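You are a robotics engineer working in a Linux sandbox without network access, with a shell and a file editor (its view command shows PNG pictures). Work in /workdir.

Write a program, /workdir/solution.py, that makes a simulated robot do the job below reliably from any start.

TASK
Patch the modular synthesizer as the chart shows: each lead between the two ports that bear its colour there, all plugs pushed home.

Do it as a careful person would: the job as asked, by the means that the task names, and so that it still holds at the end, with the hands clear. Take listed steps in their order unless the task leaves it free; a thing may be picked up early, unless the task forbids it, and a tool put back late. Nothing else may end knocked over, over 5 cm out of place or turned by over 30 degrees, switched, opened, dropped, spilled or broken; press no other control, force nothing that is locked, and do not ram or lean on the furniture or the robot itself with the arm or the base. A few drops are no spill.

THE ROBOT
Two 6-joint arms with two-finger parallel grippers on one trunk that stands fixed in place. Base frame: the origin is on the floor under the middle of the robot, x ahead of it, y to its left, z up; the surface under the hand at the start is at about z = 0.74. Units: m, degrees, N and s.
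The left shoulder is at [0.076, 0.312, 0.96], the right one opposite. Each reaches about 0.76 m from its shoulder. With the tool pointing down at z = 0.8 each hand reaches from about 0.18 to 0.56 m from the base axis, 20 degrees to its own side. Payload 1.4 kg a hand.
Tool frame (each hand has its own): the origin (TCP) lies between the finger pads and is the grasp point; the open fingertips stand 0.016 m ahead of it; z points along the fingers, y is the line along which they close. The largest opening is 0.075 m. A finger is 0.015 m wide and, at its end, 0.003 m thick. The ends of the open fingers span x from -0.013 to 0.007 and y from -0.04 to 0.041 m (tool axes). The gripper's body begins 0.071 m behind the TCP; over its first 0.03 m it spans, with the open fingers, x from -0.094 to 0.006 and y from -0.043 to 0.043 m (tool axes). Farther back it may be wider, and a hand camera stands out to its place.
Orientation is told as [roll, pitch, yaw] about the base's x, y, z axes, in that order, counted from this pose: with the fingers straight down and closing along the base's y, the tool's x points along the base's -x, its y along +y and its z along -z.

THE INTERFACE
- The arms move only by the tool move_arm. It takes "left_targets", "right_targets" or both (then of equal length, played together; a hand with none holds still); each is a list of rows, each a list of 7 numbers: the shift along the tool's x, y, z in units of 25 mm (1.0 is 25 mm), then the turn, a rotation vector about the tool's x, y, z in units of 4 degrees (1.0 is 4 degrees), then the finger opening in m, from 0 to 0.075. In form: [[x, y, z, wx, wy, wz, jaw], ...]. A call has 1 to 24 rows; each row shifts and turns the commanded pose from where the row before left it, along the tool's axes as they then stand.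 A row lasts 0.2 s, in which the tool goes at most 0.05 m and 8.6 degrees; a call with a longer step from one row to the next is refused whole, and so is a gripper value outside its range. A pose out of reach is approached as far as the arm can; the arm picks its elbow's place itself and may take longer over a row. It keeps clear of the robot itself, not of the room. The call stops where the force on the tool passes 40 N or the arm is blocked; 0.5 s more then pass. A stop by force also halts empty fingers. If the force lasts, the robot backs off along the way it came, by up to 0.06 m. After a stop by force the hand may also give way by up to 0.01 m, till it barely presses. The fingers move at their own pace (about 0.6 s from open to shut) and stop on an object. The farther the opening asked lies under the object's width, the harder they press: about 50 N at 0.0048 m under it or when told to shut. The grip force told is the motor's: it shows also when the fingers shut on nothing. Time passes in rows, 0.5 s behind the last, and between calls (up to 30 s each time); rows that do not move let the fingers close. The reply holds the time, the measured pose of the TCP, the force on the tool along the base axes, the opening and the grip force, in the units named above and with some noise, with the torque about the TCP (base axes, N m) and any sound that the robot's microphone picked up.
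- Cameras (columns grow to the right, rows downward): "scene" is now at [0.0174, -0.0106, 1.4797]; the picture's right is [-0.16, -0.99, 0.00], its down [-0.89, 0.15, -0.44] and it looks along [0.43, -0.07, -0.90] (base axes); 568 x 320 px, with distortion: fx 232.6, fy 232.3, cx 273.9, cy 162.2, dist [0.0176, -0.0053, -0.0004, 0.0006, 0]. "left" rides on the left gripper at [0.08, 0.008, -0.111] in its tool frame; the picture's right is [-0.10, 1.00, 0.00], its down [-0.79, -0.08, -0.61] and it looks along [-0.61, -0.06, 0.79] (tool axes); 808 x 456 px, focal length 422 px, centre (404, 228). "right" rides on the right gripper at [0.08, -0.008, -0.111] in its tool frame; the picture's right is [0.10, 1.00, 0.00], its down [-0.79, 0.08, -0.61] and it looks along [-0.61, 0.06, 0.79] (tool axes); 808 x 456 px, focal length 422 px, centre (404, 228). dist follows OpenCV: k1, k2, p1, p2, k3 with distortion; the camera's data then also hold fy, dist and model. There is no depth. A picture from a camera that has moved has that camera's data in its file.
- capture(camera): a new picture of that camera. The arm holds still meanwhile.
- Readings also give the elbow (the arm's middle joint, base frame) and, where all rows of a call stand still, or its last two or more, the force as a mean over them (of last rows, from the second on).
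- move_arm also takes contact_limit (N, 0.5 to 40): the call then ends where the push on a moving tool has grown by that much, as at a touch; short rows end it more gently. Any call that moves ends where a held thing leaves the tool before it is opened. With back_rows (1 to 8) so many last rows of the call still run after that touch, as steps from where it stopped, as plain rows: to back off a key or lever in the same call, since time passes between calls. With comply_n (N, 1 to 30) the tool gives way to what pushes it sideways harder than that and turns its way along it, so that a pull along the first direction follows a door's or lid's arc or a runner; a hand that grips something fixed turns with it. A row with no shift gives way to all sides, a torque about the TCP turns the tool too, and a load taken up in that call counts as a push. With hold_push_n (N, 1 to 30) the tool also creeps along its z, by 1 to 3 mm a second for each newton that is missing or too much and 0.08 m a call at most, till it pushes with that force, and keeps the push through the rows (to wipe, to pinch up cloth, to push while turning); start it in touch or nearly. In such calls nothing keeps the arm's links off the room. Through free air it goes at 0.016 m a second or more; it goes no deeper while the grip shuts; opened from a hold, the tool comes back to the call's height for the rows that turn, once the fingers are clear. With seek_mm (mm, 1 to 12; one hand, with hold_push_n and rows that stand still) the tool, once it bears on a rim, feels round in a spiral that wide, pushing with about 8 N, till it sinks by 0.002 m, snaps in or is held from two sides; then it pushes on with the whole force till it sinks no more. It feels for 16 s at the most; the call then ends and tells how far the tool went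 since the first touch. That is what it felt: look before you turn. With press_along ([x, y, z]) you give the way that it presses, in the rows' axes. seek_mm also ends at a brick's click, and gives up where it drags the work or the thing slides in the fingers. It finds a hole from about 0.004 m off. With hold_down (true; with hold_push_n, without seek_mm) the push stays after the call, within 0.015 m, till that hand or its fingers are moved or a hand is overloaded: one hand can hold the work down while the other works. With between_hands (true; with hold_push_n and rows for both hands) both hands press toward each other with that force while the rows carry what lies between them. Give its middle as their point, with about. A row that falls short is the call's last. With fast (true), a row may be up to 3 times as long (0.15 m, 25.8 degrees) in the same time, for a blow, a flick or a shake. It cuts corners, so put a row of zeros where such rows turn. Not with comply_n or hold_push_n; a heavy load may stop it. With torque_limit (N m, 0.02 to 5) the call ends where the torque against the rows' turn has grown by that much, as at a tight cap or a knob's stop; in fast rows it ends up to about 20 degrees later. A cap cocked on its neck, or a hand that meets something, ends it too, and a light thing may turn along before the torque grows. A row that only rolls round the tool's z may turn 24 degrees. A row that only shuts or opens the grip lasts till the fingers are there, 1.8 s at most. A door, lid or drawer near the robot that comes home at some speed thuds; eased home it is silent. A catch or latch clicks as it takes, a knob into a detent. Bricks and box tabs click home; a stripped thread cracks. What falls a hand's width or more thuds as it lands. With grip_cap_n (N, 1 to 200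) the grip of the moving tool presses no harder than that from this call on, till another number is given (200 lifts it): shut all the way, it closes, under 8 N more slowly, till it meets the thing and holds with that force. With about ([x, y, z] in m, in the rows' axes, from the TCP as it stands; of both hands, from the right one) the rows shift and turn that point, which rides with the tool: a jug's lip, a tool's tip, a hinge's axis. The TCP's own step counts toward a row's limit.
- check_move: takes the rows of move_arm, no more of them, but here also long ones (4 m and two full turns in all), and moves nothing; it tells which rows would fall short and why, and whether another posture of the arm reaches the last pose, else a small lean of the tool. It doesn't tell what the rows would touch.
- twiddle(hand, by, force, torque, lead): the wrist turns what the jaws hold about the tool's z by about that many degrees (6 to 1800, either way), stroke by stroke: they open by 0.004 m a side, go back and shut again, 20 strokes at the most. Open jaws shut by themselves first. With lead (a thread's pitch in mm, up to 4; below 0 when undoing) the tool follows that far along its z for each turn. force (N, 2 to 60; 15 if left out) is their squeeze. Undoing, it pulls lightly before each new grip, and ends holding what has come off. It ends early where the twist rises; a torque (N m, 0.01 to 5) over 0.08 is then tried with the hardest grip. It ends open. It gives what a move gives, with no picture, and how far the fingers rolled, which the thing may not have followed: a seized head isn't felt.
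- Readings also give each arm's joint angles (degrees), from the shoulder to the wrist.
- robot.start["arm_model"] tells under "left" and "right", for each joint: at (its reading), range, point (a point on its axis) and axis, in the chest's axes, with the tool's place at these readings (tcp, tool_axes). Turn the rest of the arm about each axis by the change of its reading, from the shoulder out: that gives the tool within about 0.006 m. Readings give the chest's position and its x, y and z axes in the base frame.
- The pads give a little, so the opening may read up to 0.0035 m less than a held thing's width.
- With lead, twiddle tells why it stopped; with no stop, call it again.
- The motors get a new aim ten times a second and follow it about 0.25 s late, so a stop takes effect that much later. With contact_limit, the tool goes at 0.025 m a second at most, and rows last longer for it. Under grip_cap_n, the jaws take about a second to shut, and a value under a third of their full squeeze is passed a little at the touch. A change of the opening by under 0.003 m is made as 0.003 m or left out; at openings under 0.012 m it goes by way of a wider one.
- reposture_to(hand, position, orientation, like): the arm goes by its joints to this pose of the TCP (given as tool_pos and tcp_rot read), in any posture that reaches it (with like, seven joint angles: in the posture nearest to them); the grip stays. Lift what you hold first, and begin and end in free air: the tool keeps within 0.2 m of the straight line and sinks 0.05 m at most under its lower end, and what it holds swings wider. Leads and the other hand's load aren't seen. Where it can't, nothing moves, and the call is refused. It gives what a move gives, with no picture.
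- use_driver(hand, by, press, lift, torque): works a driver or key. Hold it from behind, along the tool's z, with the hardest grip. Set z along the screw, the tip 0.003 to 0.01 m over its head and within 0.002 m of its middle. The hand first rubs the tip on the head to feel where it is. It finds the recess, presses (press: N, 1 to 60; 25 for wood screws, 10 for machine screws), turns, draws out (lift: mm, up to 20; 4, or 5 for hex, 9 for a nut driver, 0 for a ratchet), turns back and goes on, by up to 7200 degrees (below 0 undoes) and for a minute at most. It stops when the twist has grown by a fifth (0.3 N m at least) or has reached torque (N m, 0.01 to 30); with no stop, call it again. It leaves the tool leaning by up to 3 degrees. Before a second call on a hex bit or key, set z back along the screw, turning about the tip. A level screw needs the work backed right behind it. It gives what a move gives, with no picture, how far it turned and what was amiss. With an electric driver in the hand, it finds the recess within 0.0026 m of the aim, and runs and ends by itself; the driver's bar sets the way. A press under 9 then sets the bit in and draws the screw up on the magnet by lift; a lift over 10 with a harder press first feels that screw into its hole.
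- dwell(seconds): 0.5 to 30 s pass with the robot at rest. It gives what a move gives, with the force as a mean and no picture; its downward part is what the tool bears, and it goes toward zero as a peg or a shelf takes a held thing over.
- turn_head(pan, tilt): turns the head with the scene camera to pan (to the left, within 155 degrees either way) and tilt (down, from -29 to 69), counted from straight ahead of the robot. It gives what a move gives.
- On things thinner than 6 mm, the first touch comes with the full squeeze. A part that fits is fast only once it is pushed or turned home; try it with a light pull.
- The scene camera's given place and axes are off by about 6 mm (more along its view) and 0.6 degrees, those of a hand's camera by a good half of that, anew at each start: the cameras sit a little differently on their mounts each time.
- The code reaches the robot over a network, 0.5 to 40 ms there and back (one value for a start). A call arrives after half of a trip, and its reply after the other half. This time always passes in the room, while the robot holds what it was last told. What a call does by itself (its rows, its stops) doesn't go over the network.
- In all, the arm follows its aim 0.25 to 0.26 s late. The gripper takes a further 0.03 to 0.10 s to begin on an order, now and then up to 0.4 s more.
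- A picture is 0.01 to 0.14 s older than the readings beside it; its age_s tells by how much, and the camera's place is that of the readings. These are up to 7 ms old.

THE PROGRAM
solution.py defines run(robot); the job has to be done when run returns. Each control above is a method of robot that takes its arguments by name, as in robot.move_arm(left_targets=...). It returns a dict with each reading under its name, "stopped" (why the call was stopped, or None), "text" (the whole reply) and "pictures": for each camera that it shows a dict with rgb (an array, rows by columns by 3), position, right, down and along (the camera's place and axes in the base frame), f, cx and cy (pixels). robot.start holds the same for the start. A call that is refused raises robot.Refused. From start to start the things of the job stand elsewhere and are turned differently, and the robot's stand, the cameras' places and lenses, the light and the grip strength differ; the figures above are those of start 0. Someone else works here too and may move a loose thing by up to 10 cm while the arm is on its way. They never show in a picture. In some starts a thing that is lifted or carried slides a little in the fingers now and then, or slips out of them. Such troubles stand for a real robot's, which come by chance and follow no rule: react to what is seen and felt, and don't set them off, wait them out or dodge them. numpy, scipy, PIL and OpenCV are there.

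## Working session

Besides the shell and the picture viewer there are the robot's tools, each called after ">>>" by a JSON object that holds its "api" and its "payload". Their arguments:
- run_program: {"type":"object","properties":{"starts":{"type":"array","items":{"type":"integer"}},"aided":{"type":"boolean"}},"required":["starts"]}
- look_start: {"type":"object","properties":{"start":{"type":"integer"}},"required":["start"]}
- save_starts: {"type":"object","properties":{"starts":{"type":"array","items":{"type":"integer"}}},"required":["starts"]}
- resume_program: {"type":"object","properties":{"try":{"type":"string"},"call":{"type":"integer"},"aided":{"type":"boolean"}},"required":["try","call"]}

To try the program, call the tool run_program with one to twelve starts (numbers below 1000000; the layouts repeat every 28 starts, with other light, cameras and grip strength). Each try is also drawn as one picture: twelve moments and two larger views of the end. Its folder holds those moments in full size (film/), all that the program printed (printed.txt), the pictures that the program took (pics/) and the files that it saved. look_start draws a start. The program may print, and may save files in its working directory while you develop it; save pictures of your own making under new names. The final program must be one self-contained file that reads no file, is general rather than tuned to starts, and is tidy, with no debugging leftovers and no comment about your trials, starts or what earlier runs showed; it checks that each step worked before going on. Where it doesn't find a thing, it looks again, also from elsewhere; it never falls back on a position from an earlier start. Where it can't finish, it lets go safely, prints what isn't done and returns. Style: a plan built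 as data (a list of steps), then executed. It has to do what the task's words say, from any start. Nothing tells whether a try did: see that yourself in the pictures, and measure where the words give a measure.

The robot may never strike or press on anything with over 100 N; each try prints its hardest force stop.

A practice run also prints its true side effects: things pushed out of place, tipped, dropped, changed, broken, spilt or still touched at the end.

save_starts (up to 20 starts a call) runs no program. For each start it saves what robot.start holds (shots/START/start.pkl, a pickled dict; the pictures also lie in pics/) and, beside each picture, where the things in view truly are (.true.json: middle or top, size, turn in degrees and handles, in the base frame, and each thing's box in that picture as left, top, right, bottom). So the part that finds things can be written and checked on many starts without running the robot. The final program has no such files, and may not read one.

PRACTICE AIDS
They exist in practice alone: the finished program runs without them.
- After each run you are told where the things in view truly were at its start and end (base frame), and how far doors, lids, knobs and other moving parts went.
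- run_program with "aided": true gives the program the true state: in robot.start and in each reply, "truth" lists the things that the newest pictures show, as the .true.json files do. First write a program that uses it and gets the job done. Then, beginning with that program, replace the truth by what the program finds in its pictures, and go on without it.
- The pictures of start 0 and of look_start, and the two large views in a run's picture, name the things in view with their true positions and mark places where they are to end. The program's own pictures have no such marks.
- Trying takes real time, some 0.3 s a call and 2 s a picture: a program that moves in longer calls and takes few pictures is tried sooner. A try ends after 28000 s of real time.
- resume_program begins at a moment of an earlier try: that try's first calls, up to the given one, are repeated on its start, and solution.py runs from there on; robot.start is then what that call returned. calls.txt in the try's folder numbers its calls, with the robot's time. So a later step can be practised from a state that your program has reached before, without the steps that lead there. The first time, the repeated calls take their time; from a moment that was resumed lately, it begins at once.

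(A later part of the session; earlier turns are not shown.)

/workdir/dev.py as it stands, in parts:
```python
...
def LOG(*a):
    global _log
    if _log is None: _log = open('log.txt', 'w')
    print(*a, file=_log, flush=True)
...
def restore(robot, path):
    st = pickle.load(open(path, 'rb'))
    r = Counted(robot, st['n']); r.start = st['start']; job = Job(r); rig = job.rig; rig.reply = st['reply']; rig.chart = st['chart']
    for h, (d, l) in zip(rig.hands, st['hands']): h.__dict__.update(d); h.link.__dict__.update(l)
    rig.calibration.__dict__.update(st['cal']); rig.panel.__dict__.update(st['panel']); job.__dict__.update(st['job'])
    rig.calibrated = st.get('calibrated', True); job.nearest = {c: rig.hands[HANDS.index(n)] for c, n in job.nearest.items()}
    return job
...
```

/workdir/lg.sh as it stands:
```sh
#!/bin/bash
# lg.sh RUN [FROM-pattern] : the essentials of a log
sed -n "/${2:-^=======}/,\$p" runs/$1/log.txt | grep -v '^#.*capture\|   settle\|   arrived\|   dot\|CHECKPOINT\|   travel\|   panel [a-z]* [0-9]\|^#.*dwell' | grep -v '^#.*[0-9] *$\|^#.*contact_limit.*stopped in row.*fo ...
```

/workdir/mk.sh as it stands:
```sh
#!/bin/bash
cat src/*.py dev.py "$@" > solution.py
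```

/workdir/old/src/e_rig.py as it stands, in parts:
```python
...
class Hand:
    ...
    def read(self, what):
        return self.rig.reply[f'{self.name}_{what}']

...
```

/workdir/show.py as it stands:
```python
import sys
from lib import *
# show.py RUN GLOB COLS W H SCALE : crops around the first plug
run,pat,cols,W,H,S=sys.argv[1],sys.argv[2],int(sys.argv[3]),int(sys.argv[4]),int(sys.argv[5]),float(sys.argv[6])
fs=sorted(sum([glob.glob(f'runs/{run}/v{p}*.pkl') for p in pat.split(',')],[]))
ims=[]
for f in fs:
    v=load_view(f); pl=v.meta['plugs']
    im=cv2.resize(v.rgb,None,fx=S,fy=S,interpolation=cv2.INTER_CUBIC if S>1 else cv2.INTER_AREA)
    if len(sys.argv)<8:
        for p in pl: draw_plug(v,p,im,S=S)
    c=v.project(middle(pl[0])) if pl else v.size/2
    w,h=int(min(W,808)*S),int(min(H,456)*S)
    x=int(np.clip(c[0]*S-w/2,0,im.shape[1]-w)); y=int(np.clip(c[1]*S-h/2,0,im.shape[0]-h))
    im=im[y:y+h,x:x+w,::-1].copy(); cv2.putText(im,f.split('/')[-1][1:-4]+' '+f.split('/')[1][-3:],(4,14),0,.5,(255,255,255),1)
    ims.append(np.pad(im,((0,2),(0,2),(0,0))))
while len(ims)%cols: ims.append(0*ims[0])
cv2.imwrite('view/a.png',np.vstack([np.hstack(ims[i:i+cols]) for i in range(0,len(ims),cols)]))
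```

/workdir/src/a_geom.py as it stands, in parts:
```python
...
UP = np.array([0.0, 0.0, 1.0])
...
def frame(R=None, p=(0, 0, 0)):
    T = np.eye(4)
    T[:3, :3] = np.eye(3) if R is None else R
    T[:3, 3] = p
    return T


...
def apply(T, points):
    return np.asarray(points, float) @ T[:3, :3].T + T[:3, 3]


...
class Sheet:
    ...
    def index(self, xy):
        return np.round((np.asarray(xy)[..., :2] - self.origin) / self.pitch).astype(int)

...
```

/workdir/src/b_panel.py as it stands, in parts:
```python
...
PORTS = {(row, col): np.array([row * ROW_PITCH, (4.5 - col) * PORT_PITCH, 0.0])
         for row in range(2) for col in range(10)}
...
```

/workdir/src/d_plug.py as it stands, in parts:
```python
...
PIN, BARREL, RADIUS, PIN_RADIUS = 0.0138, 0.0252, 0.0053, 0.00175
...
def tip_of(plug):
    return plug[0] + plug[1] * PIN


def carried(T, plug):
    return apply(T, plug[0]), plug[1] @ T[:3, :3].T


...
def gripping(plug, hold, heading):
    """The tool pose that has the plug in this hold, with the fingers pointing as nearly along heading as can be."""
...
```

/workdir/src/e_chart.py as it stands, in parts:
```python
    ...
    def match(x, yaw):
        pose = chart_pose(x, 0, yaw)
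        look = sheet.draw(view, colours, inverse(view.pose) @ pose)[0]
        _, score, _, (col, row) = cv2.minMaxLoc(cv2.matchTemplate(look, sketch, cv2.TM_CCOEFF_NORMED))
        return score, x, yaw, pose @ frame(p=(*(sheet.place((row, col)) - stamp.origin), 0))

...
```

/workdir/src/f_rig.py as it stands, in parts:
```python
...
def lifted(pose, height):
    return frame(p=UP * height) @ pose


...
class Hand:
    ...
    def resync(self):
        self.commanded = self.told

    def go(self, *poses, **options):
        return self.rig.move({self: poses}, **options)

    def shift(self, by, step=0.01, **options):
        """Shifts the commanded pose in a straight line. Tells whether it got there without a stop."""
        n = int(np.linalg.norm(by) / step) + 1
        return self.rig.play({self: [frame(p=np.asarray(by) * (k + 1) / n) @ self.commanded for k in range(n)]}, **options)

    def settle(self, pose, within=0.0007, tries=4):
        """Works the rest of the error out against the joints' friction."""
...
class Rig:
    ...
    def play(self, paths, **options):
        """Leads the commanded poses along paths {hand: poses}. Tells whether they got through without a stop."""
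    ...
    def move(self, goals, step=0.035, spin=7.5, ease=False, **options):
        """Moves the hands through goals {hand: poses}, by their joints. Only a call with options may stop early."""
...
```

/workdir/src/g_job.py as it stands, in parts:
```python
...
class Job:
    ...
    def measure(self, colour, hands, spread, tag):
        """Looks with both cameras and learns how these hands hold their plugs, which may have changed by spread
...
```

```bash
cd /workdir; for r in 1 6; do grep -B7 -A3 'TROUBLE.*out of reach' runs/037_start$r/log.txt | cut -c1-170; echo; done; ./lg.sh 037_start2 '======= orange' 200 | sed -n '13,75p'
```

```text
   arrived [[5.0, 0.7]]
   settle [ 2.2  3.7 -2.7] 0.7
#219 move_arm t=280.0  R 1 [0.4447, -0.344, 0.7781] F[-3.2, 1.5, 2.1] w0.0279/0.1  
   settle [ 1.4  0.5 -0.7] 0.5
#220 move_arm t=280.7  R 1 [0.4464, -0.3432, 0.7772] F[-4.4, 1.4, 2.1] w0.0279/0.0  
#221 move_arm t=283.0 {'contact_limit': 6} R 13 [0.4474, -0.341, 0.7691] F[-0.1, -0.7, -0.3] w0.0279/0.1 stopped in row 9 (right hand): the force on the tool changed by a
#222 move_arm t=283.9 {'grip_cap_n': 200} R 1 [0.4478, -0.3412, 0.769] F[2.6, -1.9, -0.4] w0.0097/52.6  
TROUBLE green a pose is out of reach
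CHECKPOINT trouble 222
#223 move_arm t=284.6 {'grip_cap_n': 200} L 1 [0.2702, 0.3923, 0.9948] F[-0.3, 0.2, -0.5] w0.0229/0.1  
#224 move_arm t=285.3 {'grip_cap_n': 200} R 1 [0.4478, -0.3411, 0.769] F[0.7, -1.3, -0.2] w0.0097/52.3  

#157 capture left
   hanging 0.64 [ 12.8 -18.3   3. ] [-0.17  0.37 -0.91] [-14.2   2.4   9.8] true d [-1.9 -3.3 -0.3] tilt 6
#158 move_arm t=216.3  L 2 [0.3743, -0.2379, 0.95] F[-3.5, 6.0, -0.8] w0.04/0.0  
   arrived [[1.0, 0.6]]
#159 capture left
   hanging 0.64 [ 27.  -33.6   9.4] [-0.24  0.44 -0.87] [-19.5   6.1  11. ] true d [-4.  -5.1 -1.1] tilt 3
#160 move_arm t=218.4  L 6 [0.3242, -0.1489, 0.9476] F[2.7, -4.5, 0.9] w0.04/0.0  
TROUBLE yellow a pose is out of reach
CHECKPOINT trouble 160
#161 move_arm t=219.1 {'grip_cap_n': 200} L 1 [0.3242, -0.1488, 0.9475] F[2.0, -3.1, -0.4] w0.04/0.1  
#162 move_arm t=219.8 {'grip_cap_n': 200} R 1 [0.356, -0.151, 1.2134] F[-0.3, -0.4, -0.9] w0.0095/56.2  

   hold right 0.66 [ 9.5  0.2 17.6] 60.8 [14.5 -1.8] tilt 49.2 true d [-13.1  -6.4  -0.6] tilt 49
   short [2.4 9.1]
   short [-1.2  6. ]
   short [-1.3  1.4]
   hold left 0.68 [-0.3 -0.3 26.2] 24.3 [14.5  2.4] tilt 12.3 true d [-11.7  -4.6  -1.7] tilt 13
   hold right 0.66 [ 3.1  0.3 23.3] 32.6 [13.3  0.1] tilt 21.4 true d [-12.   -6.1  -1.8] tilt 23
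   hold left 0.56 [-0.4 -0.2 26.2] 25.1 [14.4  2.8] tilt 0.6 true d [-11.4  -6.3  -1.1] tilt 1
   tip - port [-0.  -2.9 11.8] [-0.    0.01 -1.  ]
   nose 13.4 [ 1.2 -0.4 -0.4]
#126 t=189.0 PUSH L 4 [0.3917, 0.0905, 0.8082] F[-1.9, 0.6, 2.7] w0.0096/60.0 stopped in row 4 (left hand): it sank and bears again, or is held from two sides; the commanded pose is now th ['the left 
   nose 3.2 False
   nose 0.9 False
   nose 0.6 False
   nose 1.1 False
   nose 0.3 False
   nose 0.4 False
   nose -0.7 False
   nose 1.0 False
   nose -0.6 False
   hold left 0.621 [-0.6  0.2 24.5] 25.9 [12.7  2.4] tilt 0.9 true d [-12.1  -5.8  -2. ] tilt 3
   tip - port [ 4.3 -3.1 18. ] [-0.    0.02 -1.  ]
   nose 13.1 [ 1.8 -0.5 -0.7]
#143 t=232.6 PUSH L 4 [0.3925, 0.0982, 0.8174] F[-1.7, 1.5, 11.7] w0.0096/60.5  ['the left tool went since the first touch: [0.0002, 0.0005, -0.0001]']
   nose 11.9 False
   hold left 0.65 [ 0.2 -0.1 24.9] 29.0 [13.3  2.6] tilt 3.5 true d [-11.6  -4.9  -1.5] tilt 3
   tip - port [ 4.9 -2.5 11.3] [-0.03  0.06 -1.  ]
   nose 7.2 [-0.1 -0.3 -6.6]
   nose 1.0 False
   nose 0.5 False
   nose 0.9 False
   nose 0.6 False
   nose 0.8 False
   nose 0.0 False
   nose 0.7 False
   nose -0.3 False
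TROUBLE orange the plug does not go home
   PANEL MOVED [ 0.3594 -0.0434  0.7874]
   hold left 0.61 [ 0.8 -0.1 23.3] 26.5 [12.3  0.8] tilt 14.5 true d [-11.2  -6.4  -1.7] tilt 20
   hold right 0.63 [ 3.1  0.  23.3] 31.9 [13.4 -0.1] tilt 19.8 true d [-13.8  -5.4  -2. ] tilt 23
   hold left 0.66 [ 1.4 -0.4 23. ] 31.0 [12.2  1. ] tilt 4.7 true d [-11.3  -5.5  -1. ] tilt 6
   tip - port [-1.9  3.5 13. ] [-0.05  0.07 -1.  ]
   nose 14.4 [ 1.4 -0.4  0.6]
#173 t=290.3 PUSH L 4 [0.3836, 0.0989, 0.8155] F[-4.4, 1.3, 5.9] w0.0096/59.8  ['the left tool went since the first touch: [0.0004, 0.0002, 0.0]']
   nose 14.0 False
   hold left 0.68 [ 1.3 -0.  23.1] 31.2 [12.2  1.3] tilt 0.7 true d [-12.2  -5.5  -1.3] tilt 2
   tip - port [0.2 3.2 9.8] [-0.01  0.01 -1.  ]
   nose 8.3 [-0.7 -1.  -5.5]
   nose 1.2 False
   nose 0.9 False
   nose 1.3 False
   nose 1.0 False
   nose 0.7 False
   nose 0.4 False
   nose 1.0 False
   nose -0.9 False
   PANEL MOVED [ 0.3582 -0.0359  0.7888]
   hold left 0.51 [ 1.8  0.  21.6] 34.2 [11.2  0.6] tilt 3.0 true d [-11.4  -5.5  -2.2] tilt 3
   tip - port [ 9.4 -6.2 18.6] [ 0.    0.05 -1.  ]
   hold left 0.66 [ 1.4  0.  22.1] 33.1 [11.4  1. ] tilt 1.5 true d [-11.5  -5.3  -1.9] tilt 1
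   tip - port [ 1.2 -1.8  5. ] [ 0.01 -0.02 -1.  ]
   nose 12.8 [ 0.6 -1.2 -1. ]
#201 t=336.3 PUSH L 4 [0.3771, 0.1088, 0.8041] F[-3.3, 1.4, 2.3] w0.0096/60.2 stopped in row 4 (left hand): it sank and bears again, or is held from two sides; the commanded pose is now th ['the left 
   nose 2.8 False
```

```bash
cd /workdir && sed -n '/^#124 /,/^#137 /p;/^#201 /,/^#240 /p' runs/037_start2/log.txt | grep -v 'capture\|settle\|arrived\|panel [lr]' | sed 's/move_arm //; s/{.hold_push_n[^}]*}/PUSH/; s/stopped in row . (left hand): //' | cut -c1-210; python show.py 037_start6 '015*hang_y,016*hang_y' 6 130 200 1.5
```

```text
#124 t=177.2  L 1 [0.3942, 0.0915, 0.8259] F[0.1, -1.4, 2.4] w0.0096/59.8  
#125 t=179.0 {'contact_limit': 8} L 11 [0.3946, 0.0913, 0.8192] F[1.6, -1.1, 1.1] w0.0096/60.3 the force on the tool changed by as much as was asked; the commanded pose now li 
   nose 13.4 [ 1.2 -0.4 -0.4]
#126 t=189.0 PUSH L 4 [0.3917, 0.0905, 0.8082] F[-1.9, 0.6, 2.7] w0.0096/60.0 it sank and bears again, or is held from two sides; the commanded pose is now th ['the left tool went since the first touch: [-0.002
   nose 3.2 False
#127 t=191.2 PUSH L 8 [0.3916, 0.0904, 0.8059] F[-6.1, 4.1, 21.8] w0.0096/60.1  
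   nose 0.9 False
#128 t=193.3 PUSH L 8 [0.3932, 0.0901, 0.8071] F[-6.6, 5.1, 20.2] w0.0096/59.8  
   nose 0.6 False
#129 t=195.6 PUSH L 8 [0.3909, 0.0908, 0.8043] F[-3.1, 4.1, 19.9] w0.0096/60.0  
   nose 1.1 False
#130 t=197.8 PUSH L 8 [0.3937, 0.0912, 0.8056] F[-7.4, 5.5, 21.1] w0.0096/60.3  
   nose 0.3 False
#131 t=199.9 PUSH L 8 [0.3922, 0.0889, 0.805] F[-6.8, 6.8, 19.3] w0.0099/59.5  
   nose 0.4 False
#132 t=202.1 PUSH L 8 [0.3939, 0.0898, 0.8074] F[-6.5, 4.1, 22.5] w0.0096/59.5  
   nose -0.7 False
#133 t=204.2 PUSH L 8 [0.391, 0.0906, 0.8024] F[-1.9, 3.5, 17.7] w0.0096/59.9  
   nose 1.0 False
#134 t=206.4 PUSH L 8 [0.3935, 0.0896, 0.8042] F[-9.8, 7.4, 23.5] w0.0096/59.8  
   nose -0.6 False
#135 t=208.5  L 8 [0.3829, 0.0898, 0.8211] F[0.9, -2.5, -16.8] w0.0096/60.0  
#136 t=209.7  L 3 [0.396, 0.0946, 0.8382] F[0.0, -0.6, -2.0] w0.0099/60.2 R 3 [0.4095, -0.0789, 0.8752] F[-0.2, 1.1, 1.7] w0.0096/59.5  
CHECKPOINT over 136
#201 t=336.3 PUSH L 4 [0.3771, 0.1088, 0.8041] F[-3.3, 1.4, 2.3] w0.0096/60.2 it sank and bears again, or is held from two sides; the commanded pose is now th ['the left tool went since the first touch: [-0.001
   nose 2.8 False
#202 t=338.5 PUSH L 8 [0.3764, 0.1084, 0.8018] F[-5.5, 9.8, 26.8] w0.0096/59.7  
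   nose 0.4 False
#203 t=340.6 PUSH L 8 [0.3776, 0.1073, 0.8031] F[-6.2, 8.2, 18.7] w0.0096/60.0  
   nose 0.6 False
#204 t=342.8 PUSH L 8 [0.3768, 0.1089, 0.8011] F[-5.7, 7.0, 18.8] w0.0096/60.1  
   nose 0.9 False
#205 t=344.9 PUSH L 8 [0.3781, 0.1078, 0.8022] F[-8.2, 11.3, 25.1] w0.0096/60.2  
   nose 0.2 False
#206 t=347.1 PUSH L 8 [0.3765, 0.107, 0.8014] F[-3.0, 8.7, 19.6] w0.0096/59.8  
   nose 0.8 False
#207 t=349.2 PUSH L 8 [0.3778, 0.1063, 0.8031] F[-7.1, 11.6, 24.3] w0.0096/59.9  
   nose -0.4 False
#208 t=351.4 PUSH L 8 [0.3769, 0.1087, 0.7998] F[-4.3, 5.0, 15.2] w0.0099/59.8  
   nose 0.9 False
#209 t=353.6 PUSH L 8 [0.378, 0.1064, 0.7999] F[-10.2, 13.6, 25.2] w0.0096/59.7  
   nose -1.2 False
#210 t=355.7  L 8 [0.3743, 0.1074, 0.8255] F[0.7, -0.1, -0.9] w0.0096/60.5  
TROUBLE orange the plug does not go home
CHECKPOINT trouble 210
#211 t=356.4 {'grip_cap_n': 200} L 1 [0.3744, 0.1074, 0.8256] F[0.8, 0.2, -1.9] w0.0096/59.9  
#212 t=357.2 {'grip_cap_n': 200} R 1 [0.3927, -0.0729, 0.8771] F[0.1, 0.2, 0.0] w0.0096/59.6  
#213 t=358.8  L 5 [0.3751, 0.105, 0.9144] F[0.1, 0.2, -1.6] w0.0096/60.4 R 5 [0.3912, -0.074, 0.9147] F[0.0, -0.1, -1.9] w0.0096/59.7  
#214 t=360.7  L 7 [0.3436, 0.0729, 0.9067] F[-2.2, 2.4, -1.8] w0.0096/60.9 R 7 [0.3452, -0.1243, 0.905] F[2.9, 1.9, -0.1] w0.0096/60.0  
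   PANEL MOVED [ 0.3493 -0.0352  0.7872]
   hold left 0.61 [ 2.1 -0.1 20.7] 33.2 [10.6 -0.3] tilt 20.6 true d [-11.6  -5.3  -1.5] tilt 26
   hold right 0.68 [ 3.4  0.1 23.2] 32.7 [13.4 -0.2] tilt 20.5 true d [-12.6  -4.9  -1.2] tilt 23
#217 t=363.9  L 7 [0.4538, 0.0783, 0.8112] F[0.1, -0.3, 1.4] w0.0096/60.0 R 7 [0.4689, -0.113, 0.8121] F[-1.3, 1.1, 1.6] w0.0096/60.0  
CHECKPOINT wall 217
#218 t=364.7 {'grip_cap_n': 3} L 1 [0.4535, 0.0788, 0.81] F[-3.8, 1.1, 0.7] w0.0106/8.2  
#219 t=366.9 {'contact_limit': 25} L 8 [0.4423, 0.0772, 0.8078] F[4.8, -1.6, -0.9] w0.0106/6.7  
   short [1.5]
#220 t=368.1 {'grip_cap_n': 200} L 1 [0.4421, 0.0769, 0.809] F[5.5, -1.1, -0.4] w0.0096/59.9  
#221 t=370.3  L 8 [0.3337, 0.0729, 0.904] F[3.1, -2.5, 0.6] w0.0096/59.6 R 8 [0.3371, -0.1287, 0.9044] F[3.5, 2.0, 0.8] w0.0096/59.9  
   hold left 0.621 [ 1.2 -0.7 21.3] 30.1 [10.7  0.2] tilt 18.2 true d [-11.7  -4.5  -1.4] tilt 19
   hold right 0.71 [ 3.2  0.  23.1] 32.9 [13.3  0. ] tilt 21.2 true d [-12.6  -6.3  -1.4] tilt 23
CHECKPOINT turned 223
#224 t=373.2  L 5 [0.3639, 0.1087, 0.8269] F[1.2, -0.3, 1.3] w0.0096/60.1 R 5 [0.3747, -0.0596, 0.8773] F[-0.8, -0.7, 1.5] w0.0096/60.3  
CHECKPOINT over 224
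   hold left 0.65 [ 1.  -0.1 21.7] 31.3 [10.9  0.7] tilt 1.4 true d [-11.7  -5.2  -1.6] tilt 1
   tip - port [ 1.3  0.9 12.2] [-0.01  0.02 -1.  ]
#227 t=375.0  L 1 [0.3615, 0.1092, 0.8201] F[-0.2, -0.1, 1.7] w0.0096/59.9  
#228 t=377.6 {'contact_limit': 8} L 11 [0.3626, 0.1088, 0.8073] F[0.7, -0.4, 2.1] w0.0096/60.2 stopped in row 10 (left hand): the force on the tool changed by as much as was asked; the commanded pose now l 
   nose 6.6 [ 0.3  0.6 -7.2]
#229 t=379.7 PUSH L 8 [0.3618, 0.1084, 0.8019] F[-8.0, 4.6, 26.6] w0.0096/59.6  
   nose 1.1 False
#230 t=381.9 PUSH L 8 [0.363, 0.1074, 0.8036] F[-8.2, 5.4, 19.4] w0.0096/59.8  
   nose 1.5 False
#231 t=384.0 PUSH L 8 [0.3607, 0.1087, 0.8009] F[-3.1, 3.7, 20.4] w0.0096/59.9  
   nose 1.5 False
#232 t=386.1 PUSH L 8 [0.3626, 0.1091, 0.8018] F[-9.5, 7.1, 26.6] w0.0096/60.0  
   nose 0.8 False
#233 t=388.3 PUSH L 8 [0.3611, 0.107, 0.7998] F[-8.0, 7.1, 23.7] w0.0096/59.8  ['heard: snap']
   nose -0.6 True
#234 t=389.1  L 1 [0.3612, 0.1066, 0.8005] F[-3.9, 4.3, 16.1] w0.0096/59.9  
#235 t=389.8  L 1 [0.3643, 0.109, 0.8012] F[-1.0, 4.4, 14.7] w0.0195/0.1  
#236 t=391.0  L 3 [0.3181, 0.136, 0.8485] F[2.3, -0.1, -0.3] w0.0198/0.0  
CHECKPOINT seated 236
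#237 t=392.6  L 5 [0.3339, 0.1625, 0.8769] F[-0.5, -0.3, 1.0] w0.0198/0.0 R 5 [0.3338, -0.0086, 0.8299] F[0.2, 0.3, 1.1] w0.0096/60.1  
CHECKPOINT over 237
   hold right 0.71 [ 3.6  0.  22.8] 35.3 [13.2  0. ] tilt 2.7 true d [-12.4  -5.3  -1.5] tilt 2
   tip - port [-3.7 -2.8 12.8] [-0.04 -0.03 -1.  ]
#240 t=394.3  R 1 [0.3338, -0.0104, 0.8234] F[1.8, 2.0, -0.6] w0.0096/59.8  
```

View /workdir/view/a.png

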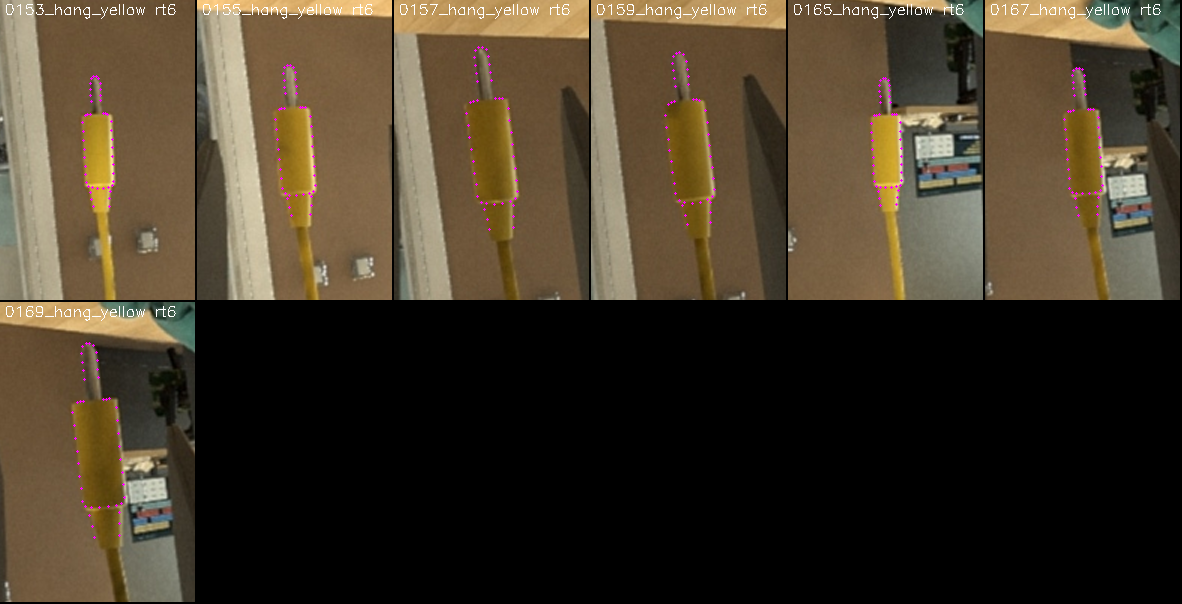

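```bash
cd /workdir && f() { grep -v 'capture\|settle\|arrived\|panel [lr]' | sed 's/move_arm //; s/{.hold_push_n[^}]*}/PUSH/; s/stopped in row [0-9]* ([a-z]* hand): //; s/the force on the tool changed.*/TOUCH/; s/ true d.*tilt/ T/' | cut -c1-170; }; sed -n '/^======= green/,/TROUBLE green the plug/p' runs/037_start7/log.txt | sed -n '/CHECKPOINT over/,$p' | f; echo; sed -n '/^======= yellow/,/CHECKPOINT seated/p' runs/037_start6/log.txt | sed -n '/CHECKPOINT over/,$p' | f;  ls runs/037_start2/ck_1*over*; grep -h 'heard: snap' runs/03[57]*/log.txt | grep -o 'F\[[^]]*\]' | tr -d 'F[]' | python -c "
import sys,numpy as np
F=np.array([[float(x) for x in l.split(',')] for l in sys.stdin]); print(len(F),np.percentile(F[:,2],[5,50,95]),np.percentile(np.hypot(F[:,0],F[:,1]),[5,50,95]))"
```

```text
CHECKPOINT over 257
   hold left 0.64 [ 1.4 -0.  25.5] 26.8 [14.4  1.3] tilt 1.7 T 2
   tip - port [-3.1  1.1 13.2] [-0.03  0.02 -1.  ]
#260 t=352.1  L 1 [0.3499, 0.0498, 0.8352] F[1.9, -1.0, -0.1] w0.0099/53.4  
#261 t=352.8  L 1 [0.3518, 0.0496, 0.8333] F[0.9, -1.0, -0.5] w0.0099/53.0  
#262 t=353.6  L 1 [0.3528, 0.0501, 0.833] F[-2.3, 1.8, 0.6] w0.0099/53.1  
#263 t=355.3 {'contact_limit': 8} L 11 [0.3553, 0.0487, 0.8282] F[-2.2, 1.5, 0.2] w0.0099/52.9 TOUCH
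   nose 14.2 [ 2.3 -0.7  0.4]
#264 t=372.4 PUSH L 4 [0.3537, 0.0473, 0.827] F[-3.9, 2.8, 9.8] w0.0099/52.7  ['the left tool went since the first touch: [-0.0001, -0.0001, -0.0001]']
   nose 13.1 False
#265 t=374.6  L 8 [0.3521, 0.0492, 0.8567] F[0.5, -0.5, -1.6] w0.0099/52.9  
#266 t=375.8  L 3 [0.3538, 0.0527, 0.8406] F[-1.0, -0.3, 0.4] w0.0099/52.4 R 3 [0.359, -0.0993, 0.8782] F[1.3, 0.7, 1.6] w0.0099/52.5  
CHECKPOINT over 266
   hold left 0.68 [ 1.4 -0.1 25.4] 26.9 [14.4  1.3] tilt 0.3 T 1
   tip - port [-2.6 -0.1 12.4] [-0.01  0.   -1.  ]
#269 t=377.5  L 1 [0.3568, 0.0532, 0.8332] F[-2.2, 1.0, 0.3] w0.0099/53.0  
#270 t=378.3  L 1 [0.3562, 0.0526, 0.8333] F[-1.6, 0.6, 1.4] w0.0099/53.0  
#271 t=380.1 {'contact_limit': 8} L 11 [0.3582, 0.0521, 0.8282] F[-1.8, -0.2, 2.1] w0.0099/52.9 TOUCH
   nose 13.9 [ 1.9 -0.7  0.1]
#272 t=397.3 PUSH L 4 [0.357, 0.0508, 0.8273] F[-2.7, 3.3, 9.8] w0.0099/53.4  ['the left tool went since the first touch: [-0.0001, 0.0, -0.0001]']
   nose 13.0 False
#273 t=399.4  L 8 [0.3566, 0.0509, 0.8578] F[-1.2, -0.2, -1.3] w0.0099/52.9  
#274 t=400.6  L 3 [0.3575, 0.0546, 0.8408] F[0.3, -0.3, 1.9] w0.0099/53.5 R 3 [0.3583, -0.1004, 0.8805] F[0.5, -0.4, 1.3] w0.0099/53.5  
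CHECKPOINT over 274
   hold left 0.68 [ 1.4 -0.1 25.6] 27.3 [14.6  1.5] tilt 0.6 T 1
   tip - port [-0.8  1.3 12.6] [ 0.    0.01 -1.  ]
#277 t=402.4  L 1 [0.3585, 0.0528, 0.8342] F[-1.2, -0.5, 2.5] w0.0099/53.0  
#278 t=404.3 {'contact_limit': 8} L 11 [0.3595, 0.0511, 0.8283] F[2.8, -1.4, 2.4] w0.0099/52.8 TOUCH
   nose 14.0 [ 1.5 -2.4  0.2]
#279 t=421.2 PUSH L 4 [0.3586, 0.0508, 0.8271] F[-2.5, 3.6, 8.4] w0.0099/53.0  ['the left tool went since the first touch: [0.0001, 0.0, -0.0001]']
   nose 12.8 False
#280 t=423.4  L 8 [0.3549, 0.0522, 0.8569] F[0.5, 1.0, -2.6] w0.0099/52.6  
TROUBLE green the plug does not go home

CHECKPOINT over 197
   hold left 0.66 [ 1.3  0.1 28.8] 28.8 [17.2  3.5] tilt 0.8 T 1
   tip - port [-0.1 -2.   9.8] [-0.01 -0.   -1.  ]
#200 t=254.6  L 1 [0.3264, 0.0164, 0.8376] F[0.3, -0.3, 1.9] w0.0097/56.0  
#201 t=256.9 {'contact_limit': 8} L 12 [0.3273, 0.0168, 0.8248] F[0.1, -0.1, -3.2] w0.0097/56.0 TOUCH
   nose 7.7 [ 0.8  0.5 -6.1]
#202 t=259.0 PUSH L 8 [0.3274, 0.0161, 0.8193] F[-6.5, 6.2, 24.1] w0.0097/56.2  
   nose 2.2 False
#203 t=261.1 PUSH L 8 [0.3291, 0.0164, 0.8195] F[-7.0, 6.7, 20.3] w0.0097/56.4  
   nose 2.0 False
#204 t=263.2 PUSH L 8 [0.3272, 0.0164, 0.8184] F[-6.9, 5.8, 20.8] w0.0097/55.7  
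   nose 2.0 False
#205 t=265.4 PUSH L 8 [0.3297, 0.0177, 0.8184] F[-8.8, 7.3, 20.0] w0.0097/55.6  
   nose 1.6 False
#206 t=267.5 PUSH L 8 [0.3274, 0.0148, 0.8184] F[-7.8, 7.5, 21.4] w0.0097/56.1  
   nose 1.2 False
#207 t=269.6 PUSH L 8 [0.33, 0.0156, 0.8182] F[-6.6, 5.8, 20.1] w0.0097/56.3  
   nose 0.3 False
#208 t=271.7 PUSH L 8 [0.3269, 0.0177, 0.8126] F[-6.3, 6.1, 20.4] w0.0097/56.1  ['heard: snap']
   nose -3.1 True
#209 t=272.4  L 1 [0.3268, 0.0172, 0.8136] F[-2.2, 1.3, 10.5] w0.0097/56.1  
#210 t=274.2  L 1 [0.3275, 0.0172, 0.8145] F[0.0, 0.8, 0.6] w0.0196/0.0  
#211 t=275.3  L 3 [0.2788, 0.0515, 0.8608] F[0.5, -1.4, -1.0] w0.0196/0.0  
CHECKPOINT seated 211
runs/037_start2/ck_121_over.pkl
runs/037_start2/ck_136_over.pkl
runs/037_start2/ck_145_over.pkl
runs/037_start2/ck_165_over.pkl
runs/037_start2/ck_175_over.pkl
runs/037_start2/ck_191_over.pkl
128 [ 2.3   19.2   23.765] [ 1.29427318  5.53606733 10.39036746]
```

```bash
cd /workdir && cat > t16.py <<'EOF'
import re,glob,sys,numpy as np
np.set_printoptions(precision=1,suppress=True,linewidth=160)
rows=[]
for f in sorted(sum([glob.glob(f'runs/{r}*/log.txt') for r in sys.argv[1:]],[])):
    for l in open(f):
        m=re.match(r'\s+hold (\w)',l)
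        if m: h=m[1]
        m=re.match(r'\s+nose (\S+) \[([^\]]*)\]',l)
        if m: rows.append((h=='l',float(m[1]),*map(float,m[2].split())))
r=np.array(rows)
for left in (1,0):
    a=r[r[:,0]==left]; ins=a[:,1]<11
    print('left' if left else 'right',len(a),'in',ins.sum(),'mean',a[ins,2:4].mean(0),'sd',a[ins,2:4].std(0),'nose pct',np.percentile(a[ins,1],[0,10,50,90,100]))
    print(' rim:',*[x for x in a[~ins,1:4]])
    print(' in, far:',*[x for x in a[ins&(np.hypot(a[:,2],a[:,3])>1.8),1:4]])
EOF
python t16.py 037; grep -h 'stopped in row.*force on the tool changed' runs/037_start6/calls.txt | head -1; head -c 600 runs/037_start6/calls.txt
```

```text
left 51 in 36 mean [0.3 0. ] sd [0.7 0.7] nose pct [4.3 5.7 7.6 8.4 9.3]
 rim: [13.1  0.5 -1.1] [13.4  1.2 -0.4] [13.1  1.8 -0.5] [14.4  1.4 -0.4] [12.8  0.6 -1.2] [13.3 -2.7  0.8] [12.9 -0.4 -1. ] [11.7  0.5  0.1] [11.2  1.1  0.8] [12.6  1.1 -0.2] [13.2  1.9  0.1] [14.2  2.3 -0.7] [13.9  1.9 -0.7] [14.   1.5 -2.4] [13.1  0.6 -0.2]
 in, far: [7.4 1.7 0.8]
right 44 in 26 mean [ 0.3 -0.2] sd [0.5 0.7] nose pct [4.7 5.3 7.5 8.  8.4]
 rim: [12.7  0.5 -0.9] [11.9 -0.   0.5] [12.7  0.7  0.7] [14.2  1.6  1.6] [12.8  0.7  0.5] [11.2 -0.1  0.6] [12.6  1.  -0.2] [14.   1.4  1.6] [13.2 -0.   1.5] [12.5 -0.8 -0.4] [13.2 -0.2  0.7] [13.4  0.4  0. ] [12.4  0.2  0.4] [13.6  0.4  0.6] [13.9 -1.  -1.8] [11.3  0.4  0.5] [11.7  0.1  0.4] [12.3  1.  -1.9]
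 in, far: [ 7.5  1.1 -1.7]
1 2.9 s move_arm
2 2.9 s capture
3 6.9 s move_arm
4 6.9 s capture
5 8.9 s move_arm
6 8.9 s capture
7 10.8 s move_arm
8 10.8 s capture
9 13.5 s move_arm
10 13.5 s capture
11 15.3 s move_arm
12 15.3 s capture
13 18.3 s move_arm
14 22.5 s move_arm
15 22.5 s capture
16 24.5 s move_arm
17 24.5 s capture
18 26.7 s move_arm
19 26.7 s capture
20 29.5 s move_arm
21 29.5 s capture
22 31.3 s move_arm
23 31.3 s capture
24 35.1 s move_arm
25 37.9 s move_arm
26 37.9 s capture
27 41.4 s move_arm
28 44.6 s move_arm
29 44.6 s capture
30 47.3 s move_arm
31 47.3 s capture
32 48.5 s move_arm
33 48.5 s capture
34 
```

```bash
cd /workdir && cat > ed.py <<'EOF'
class E:
    def __init__(s,p): s.p='/workdir/'+p; s.s=open(s.p).read()
    def rep(s,a,b):
        assert s.s.count(a)==1,(s.s.count(a),a); s.s=s.s.replace(a,b); return s
    def cut(s,a,b,new):
        i=s.s.index(a); j=s.s.index(b,i) if b else len(s.s); s.s=s.s[:i]+new+s.s[j:]; return s
    def save(s): open(s.p,'w').write(s.s)
EOF
cat > x2.py <<'EOF'

def run(robot):
    job = restore(robot, '/workdir/runs/037_start7/ck_257_over.pkl'); rig = job.rig
    for hand, port in zip(job.hands, job.leads['green']):
        for heading in (35, 65):
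            station = job.station(hand, hand.held, port, [heading])
            rig.move({h: [lifted(pose, 0.08 if h is hand else 0.03), pose] for h, pose in station.items()})
            spot = apply(job.measure('green', [hand], (0.002, 0.0012, 4), 'seat')[0][hand], PORTS[port])
            goal = gripping((spot + UP * (PIN + 0.006), -UP), hand.held, -station[hand][:3, 0])
            miss = lambda: tip_of(carried(hand.pose, hand.held)) - spot
            for variant in (0, 1, 2) * 3:
                hand.go(lifted(goal, 0.005)); trace = []
                if variant < 2: hand.settle(goal, 0.001, 3)
                for height in ((), (0.004, 0.002), (0.007, 0.0045, 0.003, 0.0015))[variant]:
                    m = miss(); trace.append(m)
                    hand.shift(np.r_[-m[:2] * (1, 1, 0.8)[variant], min(height - m[2], -0.001)])
                m = miss(); trace.append(m)
                if variant: hand.commanded, start = hand.commanded, frame(p=(*(-m[:2] * 0.5), 0)) @ hand.commanded
                else: start = hand.commanded
                rig.play({hand: [lifted(start, -0.002 * k) for k in range(1, int(m[2] / 0.002) + 4)]}, contact_limit=8)
                LOG('RES', hand.name[0], heading, variant, *[np.round(t * 1000, 1) for t in trace[-2:]], '->', np.round(miss() * 1000, 1))
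                hand.shift(UP * 0.015, 0.005); hand.resync()
            hand.shift(UP * 0.06)
EOF
./mk.sh x2.py
```

```text
(no output)
```

>>> {"api": "resume_program", "payload": {"try": "037_start7", "call": 257, "aided": true}}

```text
start 7: the program ran to its end; ended at 596 s after 254 calls; force stops 0; side effects: green patch a is still touched; green patch b is still touched; green patch is still touched; picture: runs/038_start7/film.png
truly, at the start (base frame, m): red patch lead middle [0.347, 0.324, 0.751]; red plug middle [0.348, 0.226, 0.754], turned 43.0 degrees; red plug middle [0.385, 0.234, 0.754], turned 101.0 degrees; orange patch lead middle [0.418, 0.339, 0.751]; orange plug middle [0.419, 0.24, 0.754], turned 50.0 degrees; orange plug middle [0.456, 0.248, 0.754], turned 173.0 degrees; yellow patch lead middle [0.401, -0.426, 0.751]; yellow plug middle [0.362, -0.336, 0.754], turned 104.0 degrees; yellow plug middle [0.399, -0.328, 0.754], turned 156.0 degrees; green patch lead middle [0.469, -0.412, 0.751]; green plug middle [0.43, -0.321, 0.754], turned 177.0 degrees; green plug middle [0.467, -0.313, 0.754], turned 33.0 degrees; blue patch lead middle [0.277, 0.311, 0.751]; blue plug middle [0.277, 0.212, 0.754], turned 49.0 degrees; blue plug middle [0.315, 0.22, 0.754], turned 61.0 degrees; purple patch lead middle [0.264, -0.456, 0.751]
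truly, at the end (base frame, m): red patch lead middle [0.418, 0.053, 0.816]; red plug middle [0.364, 0.083, 0.799], turned 129.0 degrees; red plug middle [0.396, 0.02, 0.799], turned 95.0 degrees; orange patch lead middle [0.409, 0.029, 0.819]; orange plug middle [0.4, 0.081, 0.799], turned 133.0 degrees; orange plug middle [0.358, -0.008, 0.799], turned 93.0 degrees; yellow patch lead middle [0.419, -0.026, 0.829]; yellow plug middle [0.392, -0.041, 0.799], turned 44.0 degrees; yellow plug middle [0.36, 0.022, 0.799], turned 87.0 degrees; green patch lead middle [0.409, -0.045, 0.89]; green plug middle [0.388, -0.101, 0.879], turned 75.0 degrees; green plug middle [0.391, 0.047, 0.864], turned 55.0 degrees; blue patch lead middle [0.277, 0.311, 0.751]; blue plug middle [0.277, 0.212, 0.755], turned 38.0 degrees; blue plug middle [0.314, 0.219, 0.755], turned 46.0 degrees; purple patch lead middle [0.264, -0.456, 0.751]
```

```bash
cd /workdir; grep RES runs/038*/log.txt | sort -s -k4,4 | cut -c5-
```

```text
l 35 0 [-0.2 -0.1  6.1] -> [-0.  -0.3 -1.2]
l 35 0 [ 1.5 -1.7  6.2] -> [ 1.6 -2.1  0.1]
l 35 0 [-1.3  0.8  4.7] -> [ 0.4  0.3 -3.6]
l 65 0 [ 1.7 -1.3  5.6] -> [ 1.5 -3.3  1.3]
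l 65 0 [-0.7  0.2  6.3] -> [ 0.7 -0.8 -0. ]
l 65 0 [ 0.1 -0.2  5.5] -> [ 1.6 -1.1 -0. ]
r 35 0 [-0.4 -0.7  4.9] -> [ 0.2 -0.6 -3. ]
r 35 0 [ 0.5 -0.5  5.6] -> [1.2 0.  0.1]
r 35 0 [ 0.8 -0.3  5.2] -> [ 1.1 -0.8 -1.5]
r 65 0 [1.3 0.1 5.6] -> [ 0.7 -0.6 -0.9]
r 65 0 [ 0.2 -0.3  6.2] -> [ 0.2 -0.7 -1. ]
r 65 0 [ 0.5 -0.3  5.4] -> [ 1.4 -0.   0. ]
l 35 1 [-0.2 -0.1  4.2] [-0.1  0.6  2.7] -> [ 0.5  0.8 -4.2]
l 35 1 [0.2 0.9 4.4] [-0.5  0.2  3.3] -> [-0.1 -0.4 -3.2]
l 35 1 [ 0.2 -0.3  4.7] [-0.2  0.5  2.3] -> [ 0.4  0.4 -5.1]
l 65 1 [ 0.7 -0.1  4.7] [ 0.5 -0.6  2.4] -> [ 0.6 -1.5 -0.3]
l 65 1 [-0.   0.3  4.6] [ 1.3 -0.8  3.9] -> [ 1.8 -0.8  0. ]
l 65 1 [ 0.1 -0.4  5. ] [ 0.3 -0.8  3. ] -> [ 0.8 -0.8 -0.5]
r 35 1 [-0.7  0.1  4. ] [ 0.5 -0.8  2.1] -> [ 1.3  1.1 -0.1]
r 35 1 [-1.  -0.4  4. ] [-0.2 -0.2  2.2] -> [ 0.4  0.2 -0.6]
r 35 1 [ 0.5 -0.   5.4] [0.9 0.4 2.8] -> [-0.6  0.6 -4.3]
r 65 1 [-0.5  0.3  3.8] [-0.1 -0.2  0.9] -> [-0.1 -0.2 -1.2]
r 65 1 [0.2 0.1 3.8] [-0.1 -0.7  2.7] -> [-0.4  0.4 -0.8]
r 65 1 [ 0.1 -0.2  4.1] [-0.7  0.3  1.8] -> [-0.6 -0.4 -3.8]
l 35 2 [-0.5  1.1  3. ] [-0.8 -0.   0.5] -> [-0.3 -0.2 -3.7]
l 35 2 [-0.1 -0.4  2.5] [0.1 0.2 1.1] -> [ 0.4  0.4 -3.7]
l 35 2 [-0.7  0.2  2.6] [-0.6  0.6  1.5] -> [ 0.6 -0.4 -1. ]
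l 65 2 [ 1.5 -0.1  2.9] [ 0.8 -0.9  1.7] -> [ 1.3 -1.6  0.4]
l 65 2 [0.5 0.2 3.4] [ 0.7 -0.   2.2] -> [ 1.4 -0.2 -0.5]
l 65 2 [0.6 0.6 2.8] [ 0.5 -0.1  2.6] -> [ 1.5 -0.1 -0.5]
r 35 2 [-0.2 -0.5  2.7] [-0.1 -0.8  1.5] -> [-0.6  1.1 -3.2]
r 35 2 [-0.8 -0.4  2.7] [-0.8  0.1  1.2] -> [ 0.1  0.  -3.6]
r 35 2 [-0.9 -1.3  3.1] [ 0.3 -0.5  2.2] -> [ 1.5  0.4 -0.4]
r 65 2 [-0.2  0.9  3.7] [0.7 0.3 1.7] -> [-0.1 -1.1 -2.3]
r 65 2 [0.  0.2 3.3] [ 0.4 -0.2  2.1] -> [-0.5  0.4 -1.1]
r 65 2 [0.8 0.3 3.1] [ 0.7 -0.1  1.2] -> [-0.8 -0.4 -3.6]
```

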